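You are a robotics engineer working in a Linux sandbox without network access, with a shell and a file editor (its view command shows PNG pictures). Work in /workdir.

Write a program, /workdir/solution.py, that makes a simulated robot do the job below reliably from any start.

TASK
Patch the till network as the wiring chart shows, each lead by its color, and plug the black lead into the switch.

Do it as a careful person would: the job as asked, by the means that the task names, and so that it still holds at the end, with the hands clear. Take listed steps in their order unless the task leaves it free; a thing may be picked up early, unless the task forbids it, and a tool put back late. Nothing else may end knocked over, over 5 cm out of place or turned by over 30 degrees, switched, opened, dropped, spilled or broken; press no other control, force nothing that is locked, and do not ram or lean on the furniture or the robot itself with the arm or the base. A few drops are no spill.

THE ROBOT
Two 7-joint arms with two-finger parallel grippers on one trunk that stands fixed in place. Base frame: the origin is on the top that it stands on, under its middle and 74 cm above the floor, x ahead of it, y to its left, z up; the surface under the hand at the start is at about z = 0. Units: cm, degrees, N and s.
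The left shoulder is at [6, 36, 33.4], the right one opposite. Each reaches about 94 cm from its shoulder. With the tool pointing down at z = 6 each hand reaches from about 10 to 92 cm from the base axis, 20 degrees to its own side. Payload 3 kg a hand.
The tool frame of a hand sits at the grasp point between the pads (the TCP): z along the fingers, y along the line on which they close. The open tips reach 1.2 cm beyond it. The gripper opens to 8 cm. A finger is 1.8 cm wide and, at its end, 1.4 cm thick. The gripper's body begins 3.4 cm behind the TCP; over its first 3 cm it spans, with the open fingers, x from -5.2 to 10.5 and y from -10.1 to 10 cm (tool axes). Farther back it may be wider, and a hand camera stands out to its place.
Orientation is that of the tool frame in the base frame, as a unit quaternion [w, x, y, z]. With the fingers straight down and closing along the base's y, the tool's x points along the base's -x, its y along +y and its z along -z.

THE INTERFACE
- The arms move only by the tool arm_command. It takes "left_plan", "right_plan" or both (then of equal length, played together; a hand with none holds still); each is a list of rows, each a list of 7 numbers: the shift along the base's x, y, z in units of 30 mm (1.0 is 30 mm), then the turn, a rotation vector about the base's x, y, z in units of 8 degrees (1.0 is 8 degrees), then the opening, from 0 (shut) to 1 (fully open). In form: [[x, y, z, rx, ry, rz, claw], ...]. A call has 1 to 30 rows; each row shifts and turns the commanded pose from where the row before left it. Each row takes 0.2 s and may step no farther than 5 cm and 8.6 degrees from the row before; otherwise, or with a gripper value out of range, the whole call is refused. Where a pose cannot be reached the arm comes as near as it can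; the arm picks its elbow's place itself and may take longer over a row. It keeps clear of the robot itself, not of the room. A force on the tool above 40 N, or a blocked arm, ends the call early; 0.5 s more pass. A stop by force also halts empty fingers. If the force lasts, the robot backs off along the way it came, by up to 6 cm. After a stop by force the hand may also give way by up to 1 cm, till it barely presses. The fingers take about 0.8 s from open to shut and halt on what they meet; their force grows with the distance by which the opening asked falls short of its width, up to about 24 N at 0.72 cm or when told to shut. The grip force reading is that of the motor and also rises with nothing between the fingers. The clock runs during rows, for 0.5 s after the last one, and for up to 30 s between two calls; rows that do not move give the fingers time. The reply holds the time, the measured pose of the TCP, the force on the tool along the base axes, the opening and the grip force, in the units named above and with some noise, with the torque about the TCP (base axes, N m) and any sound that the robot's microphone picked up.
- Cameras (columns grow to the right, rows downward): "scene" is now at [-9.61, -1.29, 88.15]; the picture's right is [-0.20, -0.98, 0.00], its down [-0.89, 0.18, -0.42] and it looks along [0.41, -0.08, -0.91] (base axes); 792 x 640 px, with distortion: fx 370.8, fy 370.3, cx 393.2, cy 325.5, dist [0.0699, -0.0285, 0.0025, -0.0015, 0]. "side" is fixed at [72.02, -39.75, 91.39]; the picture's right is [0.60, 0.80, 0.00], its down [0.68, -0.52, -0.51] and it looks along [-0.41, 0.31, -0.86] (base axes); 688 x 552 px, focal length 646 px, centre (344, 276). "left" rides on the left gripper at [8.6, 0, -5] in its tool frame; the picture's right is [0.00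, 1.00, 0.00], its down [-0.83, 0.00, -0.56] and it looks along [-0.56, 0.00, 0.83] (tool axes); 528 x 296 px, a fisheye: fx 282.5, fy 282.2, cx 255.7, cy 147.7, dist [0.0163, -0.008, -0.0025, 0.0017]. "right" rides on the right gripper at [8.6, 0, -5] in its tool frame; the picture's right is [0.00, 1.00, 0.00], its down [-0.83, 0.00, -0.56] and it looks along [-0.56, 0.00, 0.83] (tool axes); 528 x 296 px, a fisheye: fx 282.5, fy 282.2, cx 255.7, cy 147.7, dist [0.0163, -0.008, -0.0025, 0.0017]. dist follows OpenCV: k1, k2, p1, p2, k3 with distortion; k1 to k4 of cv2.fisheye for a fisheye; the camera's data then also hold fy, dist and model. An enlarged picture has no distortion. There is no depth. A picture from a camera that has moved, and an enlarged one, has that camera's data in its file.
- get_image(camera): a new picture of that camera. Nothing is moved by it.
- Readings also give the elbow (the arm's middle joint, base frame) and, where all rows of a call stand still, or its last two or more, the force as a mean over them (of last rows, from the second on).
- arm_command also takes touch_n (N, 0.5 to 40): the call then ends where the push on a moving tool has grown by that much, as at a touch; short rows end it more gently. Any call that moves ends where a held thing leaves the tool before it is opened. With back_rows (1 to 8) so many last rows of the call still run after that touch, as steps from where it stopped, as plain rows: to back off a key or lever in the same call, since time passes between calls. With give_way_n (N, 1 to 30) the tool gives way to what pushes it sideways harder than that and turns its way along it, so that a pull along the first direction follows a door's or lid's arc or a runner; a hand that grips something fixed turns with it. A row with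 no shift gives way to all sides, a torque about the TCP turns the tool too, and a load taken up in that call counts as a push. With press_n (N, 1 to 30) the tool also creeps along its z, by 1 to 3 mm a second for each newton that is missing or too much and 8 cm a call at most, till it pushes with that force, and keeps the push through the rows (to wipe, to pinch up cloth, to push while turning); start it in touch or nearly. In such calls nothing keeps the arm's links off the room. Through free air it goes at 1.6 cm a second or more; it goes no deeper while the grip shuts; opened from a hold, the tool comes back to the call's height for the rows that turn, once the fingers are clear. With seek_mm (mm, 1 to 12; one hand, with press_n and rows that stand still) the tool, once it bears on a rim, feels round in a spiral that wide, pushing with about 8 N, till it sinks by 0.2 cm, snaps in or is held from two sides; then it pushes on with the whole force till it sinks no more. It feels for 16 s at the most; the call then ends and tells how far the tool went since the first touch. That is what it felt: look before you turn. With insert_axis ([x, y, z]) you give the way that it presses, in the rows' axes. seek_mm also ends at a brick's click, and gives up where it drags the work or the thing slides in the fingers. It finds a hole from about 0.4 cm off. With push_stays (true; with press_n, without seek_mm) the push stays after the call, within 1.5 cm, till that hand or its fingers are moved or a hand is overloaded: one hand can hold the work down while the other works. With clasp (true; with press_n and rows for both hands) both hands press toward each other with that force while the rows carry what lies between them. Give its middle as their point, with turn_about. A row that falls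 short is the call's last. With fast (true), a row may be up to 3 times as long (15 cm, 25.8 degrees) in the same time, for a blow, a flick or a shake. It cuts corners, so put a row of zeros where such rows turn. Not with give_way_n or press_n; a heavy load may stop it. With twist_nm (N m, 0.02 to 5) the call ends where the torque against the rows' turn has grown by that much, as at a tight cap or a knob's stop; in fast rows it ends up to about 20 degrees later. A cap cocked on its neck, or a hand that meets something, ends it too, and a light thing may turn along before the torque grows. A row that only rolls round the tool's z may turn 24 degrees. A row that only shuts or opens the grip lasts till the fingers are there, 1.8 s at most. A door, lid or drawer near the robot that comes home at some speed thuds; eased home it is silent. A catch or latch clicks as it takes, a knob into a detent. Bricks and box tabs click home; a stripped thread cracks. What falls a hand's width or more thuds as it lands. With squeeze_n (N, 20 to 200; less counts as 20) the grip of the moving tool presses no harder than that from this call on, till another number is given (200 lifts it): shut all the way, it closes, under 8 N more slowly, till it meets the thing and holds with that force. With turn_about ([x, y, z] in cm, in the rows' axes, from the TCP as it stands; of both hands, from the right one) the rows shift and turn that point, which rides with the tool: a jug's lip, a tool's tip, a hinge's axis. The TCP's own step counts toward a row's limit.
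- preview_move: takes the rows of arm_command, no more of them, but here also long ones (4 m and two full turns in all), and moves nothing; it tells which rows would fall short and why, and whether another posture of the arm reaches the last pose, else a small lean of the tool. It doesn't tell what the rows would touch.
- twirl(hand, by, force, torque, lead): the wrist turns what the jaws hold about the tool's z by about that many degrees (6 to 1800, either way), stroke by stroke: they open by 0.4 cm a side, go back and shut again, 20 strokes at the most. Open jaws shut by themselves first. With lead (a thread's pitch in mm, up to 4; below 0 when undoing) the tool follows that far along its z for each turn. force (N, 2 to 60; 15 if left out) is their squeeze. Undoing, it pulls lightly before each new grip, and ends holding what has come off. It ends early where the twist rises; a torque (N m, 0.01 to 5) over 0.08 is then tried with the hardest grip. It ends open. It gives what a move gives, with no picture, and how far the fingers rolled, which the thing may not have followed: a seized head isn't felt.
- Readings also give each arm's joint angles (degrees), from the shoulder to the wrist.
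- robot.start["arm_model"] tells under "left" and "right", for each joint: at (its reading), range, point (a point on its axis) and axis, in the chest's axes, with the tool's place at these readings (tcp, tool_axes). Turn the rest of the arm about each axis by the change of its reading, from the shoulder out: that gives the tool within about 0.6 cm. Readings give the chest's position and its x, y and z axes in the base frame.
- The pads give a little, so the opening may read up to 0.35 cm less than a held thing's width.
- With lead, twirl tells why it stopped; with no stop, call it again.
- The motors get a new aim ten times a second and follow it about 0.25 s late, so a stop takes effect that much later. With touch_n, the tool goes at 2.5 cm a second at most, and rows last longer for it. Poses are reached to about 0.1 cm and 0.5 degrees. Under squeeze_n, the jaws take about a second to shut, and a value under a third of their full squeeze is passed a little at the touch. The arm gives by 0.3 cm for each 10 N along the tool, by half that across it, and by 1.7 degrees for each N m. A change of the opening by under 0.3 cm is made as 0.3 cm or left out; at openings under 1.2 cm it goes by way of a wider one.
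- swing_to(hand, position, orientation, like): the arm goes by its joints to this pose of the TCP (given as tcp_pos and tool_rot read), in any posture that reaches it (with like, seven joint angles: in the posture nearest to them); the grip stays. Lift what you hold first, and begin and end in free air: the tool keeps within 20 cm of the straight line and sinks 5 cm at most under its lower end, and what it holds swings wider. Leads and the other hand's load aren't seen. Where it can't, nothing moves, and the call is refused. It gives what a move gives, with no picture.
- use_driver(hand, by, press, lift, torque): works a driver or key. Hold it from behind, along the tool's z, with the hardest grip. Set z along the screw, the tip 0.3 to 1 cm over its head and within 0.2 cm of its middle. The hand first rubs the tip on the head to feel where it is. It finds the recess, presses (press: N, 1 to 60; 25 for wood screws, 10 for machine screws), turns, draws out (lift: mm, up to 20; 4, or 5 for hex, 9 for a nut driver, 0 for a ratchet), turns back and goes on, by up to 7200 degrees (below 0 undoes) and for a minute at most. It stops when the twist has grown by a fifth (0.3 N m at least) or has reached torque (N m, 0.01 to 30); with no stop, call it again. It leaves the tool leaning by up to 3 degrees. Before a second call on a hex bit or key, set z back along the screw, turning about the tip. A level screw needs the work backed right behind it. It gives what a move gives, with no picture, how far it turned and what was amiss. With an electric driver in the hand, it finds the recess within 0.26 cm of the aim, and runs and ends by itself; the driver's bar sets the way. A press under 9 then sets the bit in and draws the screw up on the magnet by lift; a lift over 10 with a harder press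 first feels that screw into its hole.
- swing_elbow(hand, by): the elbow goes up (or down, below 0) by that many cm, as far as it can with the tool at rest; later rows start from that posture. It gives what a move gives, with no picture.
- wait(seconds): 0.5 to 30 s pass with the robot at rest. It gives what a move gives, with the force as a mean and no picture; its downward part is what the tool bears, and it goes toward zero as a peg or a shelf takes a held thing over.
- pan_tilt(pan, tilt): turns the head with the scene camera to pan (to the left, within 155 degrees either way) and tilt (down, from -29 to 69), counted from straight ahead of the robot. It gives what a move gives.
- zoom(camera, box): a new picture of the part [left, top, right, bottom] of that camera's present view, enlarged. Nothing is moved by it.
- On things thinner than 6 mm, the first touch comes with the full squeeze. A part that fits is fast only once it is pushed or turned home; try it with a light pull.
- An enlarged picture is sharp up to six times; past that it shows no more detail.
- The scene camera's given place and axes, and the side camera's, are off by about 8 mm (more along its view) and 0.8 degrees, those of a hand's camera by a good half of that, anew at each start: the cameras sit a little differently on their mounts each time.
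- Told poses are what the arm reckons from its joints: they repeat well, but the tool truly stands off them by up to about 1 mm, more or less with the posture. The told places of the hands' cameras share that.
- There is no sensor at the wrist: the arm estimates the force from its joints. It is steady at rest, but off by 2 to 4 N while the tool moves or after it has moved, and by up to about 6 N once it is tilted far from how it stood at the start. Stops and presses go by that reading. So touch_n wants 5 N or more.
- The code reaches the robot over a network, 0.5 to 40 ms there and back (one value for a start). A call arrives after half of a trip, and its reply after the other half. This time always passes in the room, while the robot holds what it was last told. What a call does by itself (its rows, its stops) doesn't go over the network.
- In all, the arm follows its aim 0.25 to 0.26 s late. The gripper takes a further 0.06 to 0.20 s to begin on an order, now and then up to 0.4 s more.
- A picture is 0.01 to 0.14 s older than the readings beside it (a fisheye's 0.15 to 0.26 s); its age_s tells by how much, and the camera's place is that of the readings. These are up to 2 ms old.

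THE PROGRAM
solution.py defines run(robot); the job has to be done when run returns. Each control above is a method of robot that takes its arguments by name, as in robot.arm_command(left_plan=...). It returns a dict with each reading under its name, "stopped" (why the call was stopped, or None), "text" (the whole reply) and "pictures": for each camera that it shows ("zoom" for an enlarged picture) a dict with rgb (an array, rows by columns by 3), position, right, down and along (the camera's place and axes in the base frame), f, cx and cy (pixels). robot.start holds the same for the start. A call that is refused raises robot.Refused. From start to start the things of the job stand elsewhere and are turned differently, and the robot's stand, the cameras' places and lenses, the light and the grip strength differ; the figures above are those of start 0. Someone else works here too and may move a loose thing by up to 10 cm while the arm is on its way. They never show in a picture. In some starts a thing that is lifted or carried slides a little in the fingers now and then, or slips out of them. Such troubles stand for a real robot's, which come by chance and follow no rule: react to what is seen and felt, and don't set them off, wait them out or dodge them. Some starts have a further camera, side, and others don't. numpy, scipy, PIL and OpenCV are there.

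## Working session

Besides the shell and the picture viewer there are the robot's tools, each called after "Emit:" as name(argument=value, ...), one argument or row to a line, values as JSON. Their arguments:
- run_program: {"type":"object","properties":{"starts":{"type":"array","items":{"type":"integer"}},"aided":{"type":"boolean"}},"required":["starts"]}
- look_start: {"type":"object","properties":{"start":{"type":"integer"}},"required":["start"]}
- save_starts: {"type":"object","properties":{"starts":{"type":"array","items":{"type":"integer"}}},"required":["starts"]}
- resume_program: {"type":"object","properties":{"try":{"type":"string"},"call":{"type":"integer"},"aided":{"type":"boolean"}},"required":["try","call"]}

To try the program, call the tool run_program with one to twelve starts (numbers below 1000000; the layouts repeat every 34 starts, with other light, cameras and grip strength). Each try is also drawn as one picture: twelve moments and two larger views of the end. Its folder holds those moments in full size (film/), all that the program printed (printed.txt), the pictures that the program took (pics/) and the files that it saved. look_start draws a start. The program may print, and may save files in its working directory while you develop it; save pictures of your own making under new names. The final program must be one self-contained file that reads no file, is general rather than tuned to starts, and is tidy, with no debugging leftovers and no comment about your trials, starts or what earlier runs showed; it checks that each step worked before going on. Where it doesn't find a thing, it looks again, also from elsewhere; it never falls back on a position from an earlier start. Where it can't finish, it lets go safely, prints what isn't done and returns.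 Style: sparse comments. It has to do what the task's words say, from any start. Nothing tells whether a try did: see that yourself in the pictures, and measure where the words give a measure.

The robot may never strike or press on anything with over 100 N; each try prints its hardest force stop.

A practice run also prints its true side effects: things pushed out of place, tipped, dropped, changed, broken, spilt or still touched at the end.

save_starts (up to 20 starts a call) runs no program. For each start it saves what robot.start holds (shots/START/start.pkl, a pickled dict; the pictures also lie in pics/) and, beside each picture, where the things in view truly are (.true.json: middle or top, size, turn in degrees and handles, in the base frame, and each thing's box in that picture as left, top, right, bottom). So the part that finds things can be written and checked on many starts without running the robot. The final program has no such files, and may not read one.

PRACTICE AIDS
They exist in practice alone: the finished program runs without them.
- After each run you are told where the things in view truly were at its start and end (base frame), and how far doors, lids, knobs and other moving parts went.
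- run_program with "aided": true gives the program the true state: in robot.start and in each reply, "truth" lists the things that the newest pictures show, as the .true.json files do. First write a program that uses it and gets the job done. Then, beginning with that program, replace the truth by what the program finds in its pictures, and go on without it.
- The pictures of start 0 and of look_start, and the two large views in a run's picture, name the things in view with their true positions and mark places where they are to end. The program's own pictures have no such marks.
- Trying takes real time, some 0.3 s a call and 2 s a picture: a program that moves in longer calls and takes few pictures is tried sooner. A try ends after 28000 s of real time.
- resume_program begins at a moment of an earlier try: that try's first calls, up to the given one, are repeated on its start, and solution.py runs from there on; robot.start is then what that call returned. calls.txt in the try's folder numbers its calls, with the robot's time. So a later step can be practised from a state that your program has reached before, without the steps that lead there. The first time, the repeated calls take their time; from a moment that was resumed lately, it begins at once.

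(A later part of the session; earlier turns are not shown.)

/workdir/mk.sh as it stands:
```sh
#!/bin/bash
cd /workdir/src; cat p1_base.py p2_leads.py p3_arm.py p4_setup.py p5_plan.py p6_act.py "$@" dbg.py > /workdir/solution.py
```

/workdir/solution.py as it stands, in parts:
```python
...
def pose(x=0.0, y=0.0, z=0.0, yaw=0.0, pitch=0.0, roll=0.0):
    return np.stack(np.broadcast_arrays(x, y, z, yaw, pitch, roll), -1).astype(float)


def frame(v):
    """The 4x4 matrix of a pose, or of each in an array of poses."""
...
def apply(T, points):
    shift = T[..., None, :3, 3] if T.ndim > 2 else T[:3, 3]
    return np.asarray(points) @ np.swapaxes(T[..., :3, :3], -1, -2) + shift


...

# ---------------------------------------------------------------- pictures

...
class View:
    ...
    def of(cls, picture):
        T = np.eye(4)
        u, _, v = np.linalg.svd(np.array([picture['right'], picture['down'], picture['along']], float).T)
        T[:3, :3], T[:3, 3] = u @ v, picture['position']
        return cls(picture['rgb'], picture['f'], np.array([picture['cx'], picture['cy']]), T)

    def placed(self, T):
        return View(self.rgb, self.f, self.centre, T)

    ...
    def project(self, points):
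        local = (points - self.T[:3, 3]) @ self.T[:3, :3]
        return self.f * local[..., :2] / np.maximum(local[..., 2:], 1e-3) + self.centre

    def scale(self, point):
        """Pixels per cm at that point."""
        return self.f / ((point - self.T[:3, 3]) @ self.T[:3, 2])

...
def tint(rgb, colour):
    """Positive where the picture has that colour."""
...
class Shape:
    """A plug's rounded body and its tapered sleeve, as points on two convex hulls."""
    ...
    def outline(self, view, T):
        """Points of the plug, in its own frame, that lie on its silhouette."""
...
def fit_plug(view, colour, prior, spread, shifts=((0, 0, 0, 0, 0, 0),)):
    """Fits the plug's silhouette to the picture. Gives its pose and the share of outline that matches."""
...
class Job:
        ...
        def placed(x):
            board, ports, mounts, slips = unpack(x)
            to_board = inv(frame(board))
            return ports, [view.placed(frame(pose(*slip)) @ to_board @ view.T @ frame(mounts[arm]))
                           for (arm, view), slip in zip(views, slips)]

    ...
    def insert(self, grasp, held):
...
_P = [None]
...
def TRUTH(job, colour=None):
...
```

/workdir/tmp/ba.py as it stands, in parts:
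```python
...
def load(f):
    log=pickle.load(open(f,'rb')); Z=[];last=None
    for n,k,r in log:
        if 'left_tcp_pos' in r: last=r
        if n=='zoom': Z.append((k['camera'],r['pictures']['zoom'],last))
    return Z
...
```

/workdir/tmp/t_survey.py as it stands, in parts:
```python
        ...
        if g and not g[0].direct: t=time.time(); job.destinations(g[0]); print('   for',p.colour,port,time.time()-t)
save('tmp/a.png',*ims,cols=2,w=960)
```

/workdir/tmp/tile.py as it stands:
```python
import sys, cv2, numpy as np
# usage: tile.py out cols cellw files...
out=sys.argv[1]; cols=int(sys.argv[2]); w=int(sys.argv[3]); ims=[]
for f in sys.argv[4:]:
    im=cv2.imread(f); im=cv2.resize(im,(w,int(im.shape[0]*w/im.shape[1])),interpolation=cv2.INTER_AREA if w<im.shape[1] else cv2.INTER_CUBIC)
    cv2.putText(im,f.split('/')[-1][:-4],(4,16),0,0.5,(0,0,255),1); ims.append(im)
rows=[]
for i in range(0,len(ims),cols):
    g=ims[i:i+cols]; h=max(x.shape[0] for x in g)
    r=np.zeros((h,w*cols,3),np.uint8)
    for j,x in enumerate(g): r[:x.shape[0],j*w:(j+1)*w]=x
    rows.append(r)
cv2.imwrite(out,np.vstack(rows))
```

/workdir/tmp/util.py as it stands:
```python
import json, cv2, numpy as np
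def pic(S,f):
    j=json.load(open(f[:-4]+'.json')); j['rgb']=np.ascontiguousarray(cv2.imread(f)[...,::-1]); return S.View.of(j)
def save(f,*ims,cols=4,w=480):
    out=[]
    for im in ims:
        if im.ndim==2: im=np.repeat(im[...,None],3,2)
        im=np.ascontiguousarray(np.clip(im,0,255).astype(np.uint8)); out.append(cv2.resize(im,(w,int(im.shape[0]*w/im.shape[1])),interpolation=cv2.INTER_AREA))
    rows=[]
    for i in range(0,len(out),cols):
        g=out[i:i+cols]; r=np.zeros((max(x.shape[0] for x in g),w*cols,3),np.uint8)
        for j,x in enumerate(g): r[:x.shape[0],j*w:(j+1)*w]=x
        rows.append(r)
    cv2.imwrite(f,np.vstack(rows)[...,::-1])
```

```bash
cd /workdir; cat runs/013_start0/printed.txt | cut -c1-250
```

```text
own 20 90 ['25.9 joint 4 at its end (1 is at the sh', '24.2  joint 4 at its end (1 is at the s']
own 20 0 ['25.9 joint 4 at its end (1 is at the sh', '24.2  joint 4 at its end (1 is at the s']
own 20 -90 ['25.9 joint 4 at its end (1 is at the sh', '24.2  joint 4 at its end (1 is at the s']
own 20 -180 ['29.9 joint 4 at its end (1 is at the sh', '29.1 joint 4 at its end (1 is at the sh']
own 0 90 ["26.7 the arm would meet the robot's bod", '24.2  joint 4 at its end (1 is at the s']
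own 0 0 ['26.7 joint 4 at its end (1 is at the sh', '24.2  joint 4 at its end (1 is at the s']
own 0 -90 ['26.7 joint 4 at its end (1 is at the sh', '24.2  joint 4 at its end (1 is at the s']
own 0 -180 ['29.9 joint 4 at its end (1 is at the sh', '29.1 joint 4 at its end (1 is at the sh']
own -30 0 ['25.9 joint 4 at its end (1 is at the sh', '24.2  joint 4 at its end (1 is at the s']
own -30 -90 ['25.9 joint 4 at its end (1 is at the sh', '24.2  joint 4 at its end (1 is at the s']
own -30 -180 ['29.9  joint 3, 7 at its end (1 is at th', '26.7  joint 7 at its end (1 is at the s']
own -60 0 ['25.9 joint 4 at its end (1 is at the sh', '24.2  joint 4 at its end (1 is at the s']
own -60 -90 ['25.9 joint 4 at its end (1 is at the sh', '24.2  joint 4 at its end (1 is at the s']
own -60 -180 ['25.9 joint 4 at its end (1 is at the sh', '24.2  joint 4 at its end (1 is at the s']
other 42 0 13 ['34.0  the arm is stretched; short by 2.', '24.2  the arm would meet the other arm;', "21.0  the arm would meet the robot's bo", '20.2  the arm would meet the other arm;']
other 42 0 7 ['34.0  the arm is stretched; short by 2.', "21.8  the arm would meet the robot's bo", '21.0  the arm would meet the other arm;', '19.4  the arm would meet the other arm;']
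other 42 90 13 ['34.0  the arm is stretched; short by 2.', '24.2  the arm would meet the other arm;', "20.2  the arm would meet the robot's bo", '20.2  the arm would meet the other arm;']
other 42 90 7 ['34.0  the arm is stretched; short by 2.', '21.0  the arm would meet the other arm;', '20.2  the arm would meet the other arm;', '19.4  the arm would meet the other arm;']
other 42 180 13 ['34.0  the arm is stretched; short by 2.', '24.2  the arm would meet the other arm;', '18.6  the arm would meet the other arm;', '20.2  the arm would meet the other arm;']
other 42 180 7 ['34.0  the arm is stretched; short by 2.', '21.0  the arm would meet the other arm;', '17.8  the arm would meet the other arm;', '19.4  the arm would meet the other arm;']
other 42 270 13 ['34.0  the arm is stretched; short by 2.', '23.4  the arm would meet the other arm;', "20.2  the arm would meet the robot's bo", '20.2  the arm would meet the other arm;']
other 42 270 7 ['34.0  the arm is stretched; short by 2.', '21.0  the arm would meet the other arm;', '20.2  the arm would meet the other arm;', '19.4  the arm would meet the other arm;']
other 90 0 13 ['34.0  the arm is stretched; short by 2.', '25.1  the arm would meet the other arm;', "21.0  the arm would meet the robot's bo", "17.8  the arm would meet the robot's bo"]
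other 90 0 7 ['34.0  the arm is stretched; short by 2.', "21.8  the arm would meet the robot's bo", "20.2  the arm would meet the robot's bo", "17.8  the arm would meet the robot's bo"]
other 90 90 13 ['34.0  the arm is stretched; short by 2.', '25.1  the arm would meet the other arm;', "20.2  the arm would meet the robot's bo", '16.1  the arm would meet the other arm;']
other 90 90 7 ['34.0  the arm is stretched; short by 2.', "21.0  the arm would meet the robot's bo", "20.2  the arm would meet the robot's bo", "16.1  the arm would meet the robot's bo"]
other 90 180 13 ['34.0  the arm is stretched; short by 2.', '24.2  the arm would meet the other arm;', '19.4  the arm would meet the other arm;', "18.6  the arm would meet the robot's bo"]
other 90 180 7 ['34.0  the arm is stretched; short by 2.', '19.4  the arm would meet the other arm;', '18.6  the arm would meet the other arm;', "18.6  the arm would meet the robot's bo"]
other 90 270 13 ['34.0  the arm is stretched; short by 2.', '24.2  the arm would meet the other arm;', "20.2  the arm would meet the robot's bo", "17.8  the arm would meet the robot's bo"]
other 90 270 7 ['34.0  the arm is stretched; short by 2.', "21.0  the arm would meet the robot's bo", "20.2  the arm would meet the robot's bo", "17.8  the arm would meet the robot's bo"]
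real 171 cpu 2 calls 522
```

```bash
cd /workdir; cat > tmp/show.py <<'E'
import sys,pickle; sys.path.insert(0,'tmp'); sys.path.insert(0,'.')
from util import *
import solution as S
run=sys.argv[1]; L=pickle.load(open(f'runs/{run}/log.pkl','rb')); ims=[]
cols=int(sys.argv[2])
for a in sys.argv[3:]:
    i,_,c=a.partition(':'); r=L[int(i)][2]; im=list(r['pictures'].values())[0]['rgb'].copy()
    if c:
        m=(S.tint(im,c)>0).astype(np.uint8); cv2.drawContours(im,cv2.findContours(m,cv2.RETR_LIST,cv2.CHAIN_APPROX_NONE)[0],-1,(255,0,255),1)
    cv2.putText(im,i,(5,25),0,0.9,(255,255,255),2); ims.append(im)
save('tmp/a.png',*ims,cols=cols,w=1560//cols)
E
python tmp/show.py 011_start0 3 46:black 91:black 161:black 582:black 585:black 622:black 38:black 484:black 272:yellow
```

```text
(no output)
```

View /workdir/tmp/a.png

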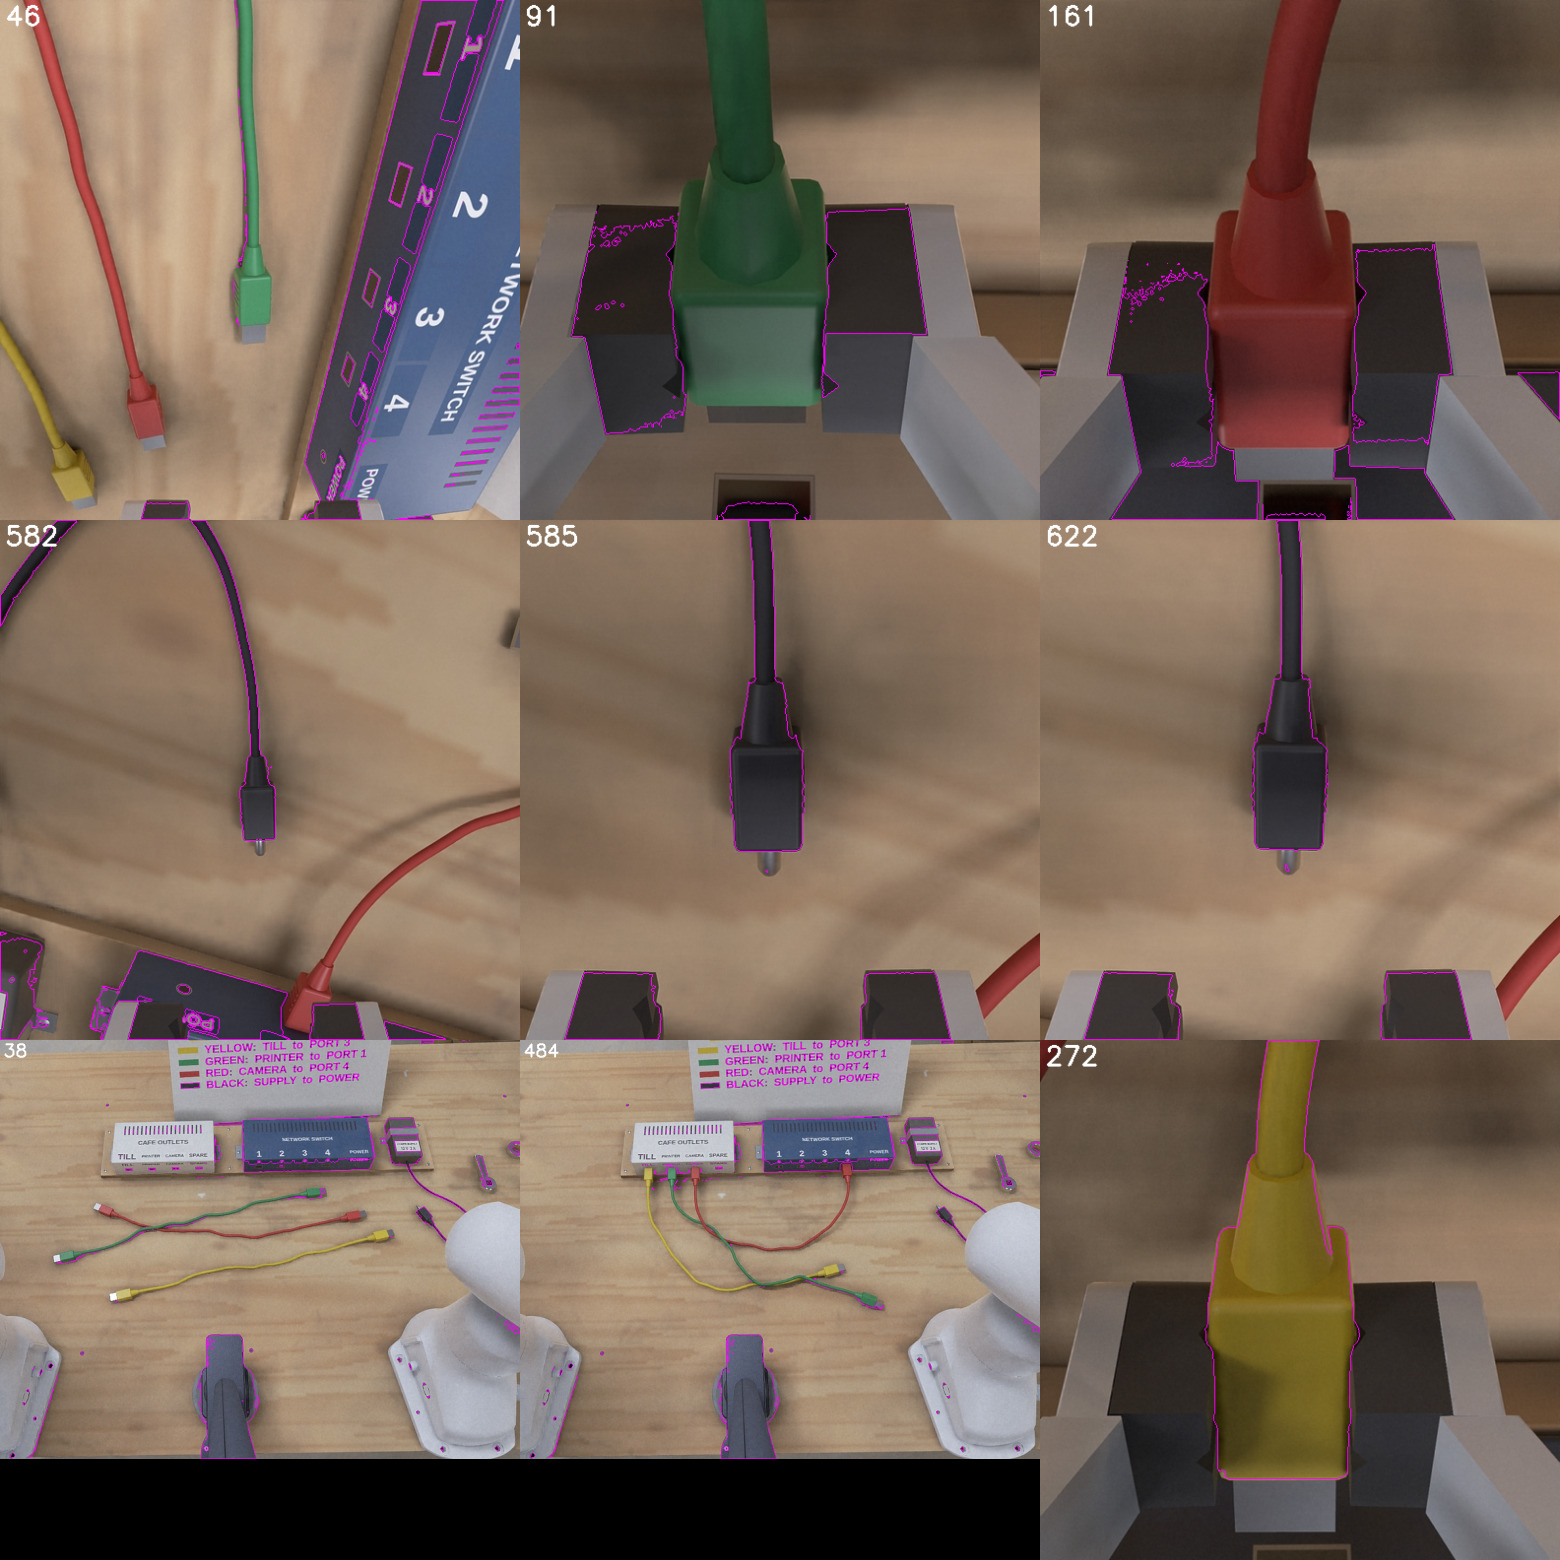

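```bash
cd /workdir; ./mk.sh; cat > tmp/t_shape.py <<'E'
import sys,pickle; sys.path.insert(0,'tmp'); sys.path.insert(0,'.')
from util import *
import solution as S
from solution import *
L=pickle.load(open('runs/011_start0/log.pkl','rb'))
board=pose(39.43,17.07,-0.01,0.15); mounts={'left':np.array([0.21,-0.42,-0.69,0.04,-0.02,0.29]),'right':np.array([0.27,0.3,-0.63,0.25,0.16,0.06])}
class J: pass
J.board=board
def data(i,colour):
    n,k,r=L[i]; v=View.of(r['pictures']['zoom']); v=v.placed(inv(frame(board))@v.T@frame(mounts[k['camera']]))
    S._P[0]=type('P',(),{'log':L[:i+1],'t':0}); t=[p for _,p in TRUTH(J,colour)]
    p=min(t,key=lambda p:norm(v.project(p[:3])-v.rgb.shape[0]/2)+1e4*(v.scale(p[:3])<0)); return v,colour,pose(*p[:4],-p[4])
sets={'patch':[data(*a) for a in ((106,'red'),(151,'red'),(176,'yellow'),(262,'yellow'),(81,'green'),(87,'green'),(91,'green'),(112,'red'),(116,'red'),(161,'red'),(182,'yellow'),(186,'yellow'),(272,'yellow'))],
 'black':[data(i,'black') for i in (585,604,622,642,678,582,601,619)]}
for name,D in sets.items():
    x0=np.array([2.5,1.2,.52,.35,.75,.7,.12] if name=='patch' else [2.4,1.2,.45,.25,.75,.7,.12])
    F=[]
    for v,c,p in D:
        m=(tint(v.rgb,c)>0).astype(np.uint8); a,b=(cv2.distanceTransform(q,cv2.DIST_L2,cv2.DIST_MASK_PRECISE) for q in (m,1-m))
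        F.append(cv2.GaussianBlur(b-a,(0,0),1.0)/v.scale(p[:3]))
    def mk(x): return Shape(x[0],1,x[1],x[2],x[3],(x[4],x[5]),x[6])
    def ev(x,soft):
        sh=mk(x); out=[]
        for n,((v,c,p),f) in enumerate(zip(D,F)):
            d=x[7+6*n:13+6*n]; q=p+d; pts=sh.outline(v,frame(q)); g=ndi.map_coordinates(f,v.project(apply(frame(q),pts)).T[::-1],order=1)/soft
            out.append(np.log1p(g**2).mean()*100+np.sum((d/[.08,.08,.03,.7,.7,2])**2))
        return sum(out)
    from scipy.optimize import minimize
    x=np.r_[x0,np.zeros(6*len(D))]
    for it in range(3):
        sh=mk(x)
        for n,(v,c,p) in enumerate(D):
            S.PATCH_PLUG=S.BLACK_PLUG=sh
            q,m=fit_plug(v,c,p,[.08,.08,.02,.7,.7,2]); x[7+6*n:13+6*n]=q-p
        r=minimize(lambda y:ev(np.r_[y,x[7:]],0.04),x[:7],method='Nelder-Mead',options=dict(maxfev=250,initial_simplex=np.r_[[x[:7]],x[:7]+0.04*np.eye(7)])); x[:7]=r.x
        print(name,np.round(x[:7],3).tolist(),r.fun)
    S.PATCH_PLUG=S.BLACK_PLUG=mk(x); ims=[]
    for v,c,p in D:
        q,m=fit_plug(v,c,p+[.1,0,.1,0,0,0],[1,1,.5,15,8,4]); print(c,q-p,round(m,2))
        im=v.rgb.copy()
        for u in v.project(apply(frame(q),mk(x).outline(v,frame(q)))): cv2.circle(im,tuple(u.round().astype(int)),1,(0,255,255),-1)
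        cc=v.project(apply(frame(q),[-1.5,0,0])).astype(int); w=int(2.2*v.scale(q[:3])); ims.append(cv2.getRectSubPix(im,(2*w,2*w),tuple(map(float,cc))))
    save(f'tmp/{name}.png',*ims[:8],cols=4,w=390)
E
time python tmp/t_shape.py; python tmp/tile.py tmp/a.png 1 1560 tmp/patch.png tmp/black.png
```

```text
patch [2.483, 1.22, 0.536, 0.327, 0.747, 0.705, 0.141] 364.08120160597315
patch [2.481, 1.248, 0.541, 0.321, 0.746, 0.711, 0.154] 329.2799177241447
patch [2.481, 1.278, 0.534, 0.316, 0.745, 0.713, 0.159] 322.3392770844958
red [-0.01 -0.13  0.06 -0.3  -0.84  0.11] 0.97
red [ 0.05  0.06  0.11 -0.09 -1.38 -0.05] 1.0
yellow [-0.05  0.01  0.01 -0.28  0.16 -0.31] 1.0
yellow [ 0.12 -0.11 -0.05  0.09  0.15 -0.74] 1.0
green [ 0.04  0.04 -0.09 -0.34 -0.75 -0.41] 1.0
green [-0.01  0.1  -0.09  0.01 -1.    0.41] 0.98
green [-0.11 -0.08  0.08  0.15 -0.6  -0.19] 1.0
red [ 0.02  0.09 -0.05  0.7   0.43 -3.38] 1.0
red [ 0.05 -0.07  0.    0.39  0.45 -0.72] 1.0
red [-0.01 -0.03  0.11  0.13 -0.03 -0.36] 0.96
yellow [-0.01  0.2  -0.08 -0.22  0.48  0.24] 0.98
yellow [ 0.05 -0.11 -0.14  0.42 -0.81 -0.23] 0.9
yellow [ 0.04 -0.05  0.14  0.4   0.62  0.57] 0.98
black [2.34, 0.914, 0.582, 0.416, 0.756, 0.667, 0.101] 467.3819741675356
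black [2.329, 0.901, 0.591, 0.409, 0.759, 0.686, 0.134] 422.4113733007342
black [2.335, 0.926, 0.59, 0.401, 0.761, 0.685, 0.144] 413.2245009509817
black [ 0.27  0.09 -0.24  0.54 -1.21 -1.68] 1.0
black [ 0.17  0.08 -0.05  0.56  5.62  0.08] 1.0
black [ 0.33  0.01 -0.14  1.05  5.25 -2.33] 0.96
black [ 0.27 -0.02 -0.12  0.62  3.43 -3.73] 0.85
black [ 0.38 -0.06 -0.33  0.49  0.49 -2.92] 0.95
black [-0.11 -0.06  0.76 -0.65  7.26 -0.82] 0.91
black [-0.05 -0.07  0.6  -0.06  4.46 -0.02] 0.93
black [-0.09 -0.14  0.98 -0.16  7.31 -0.56] 0.84
real	0m25.263s
user	0m22.524s
sys	0m0.653s
```

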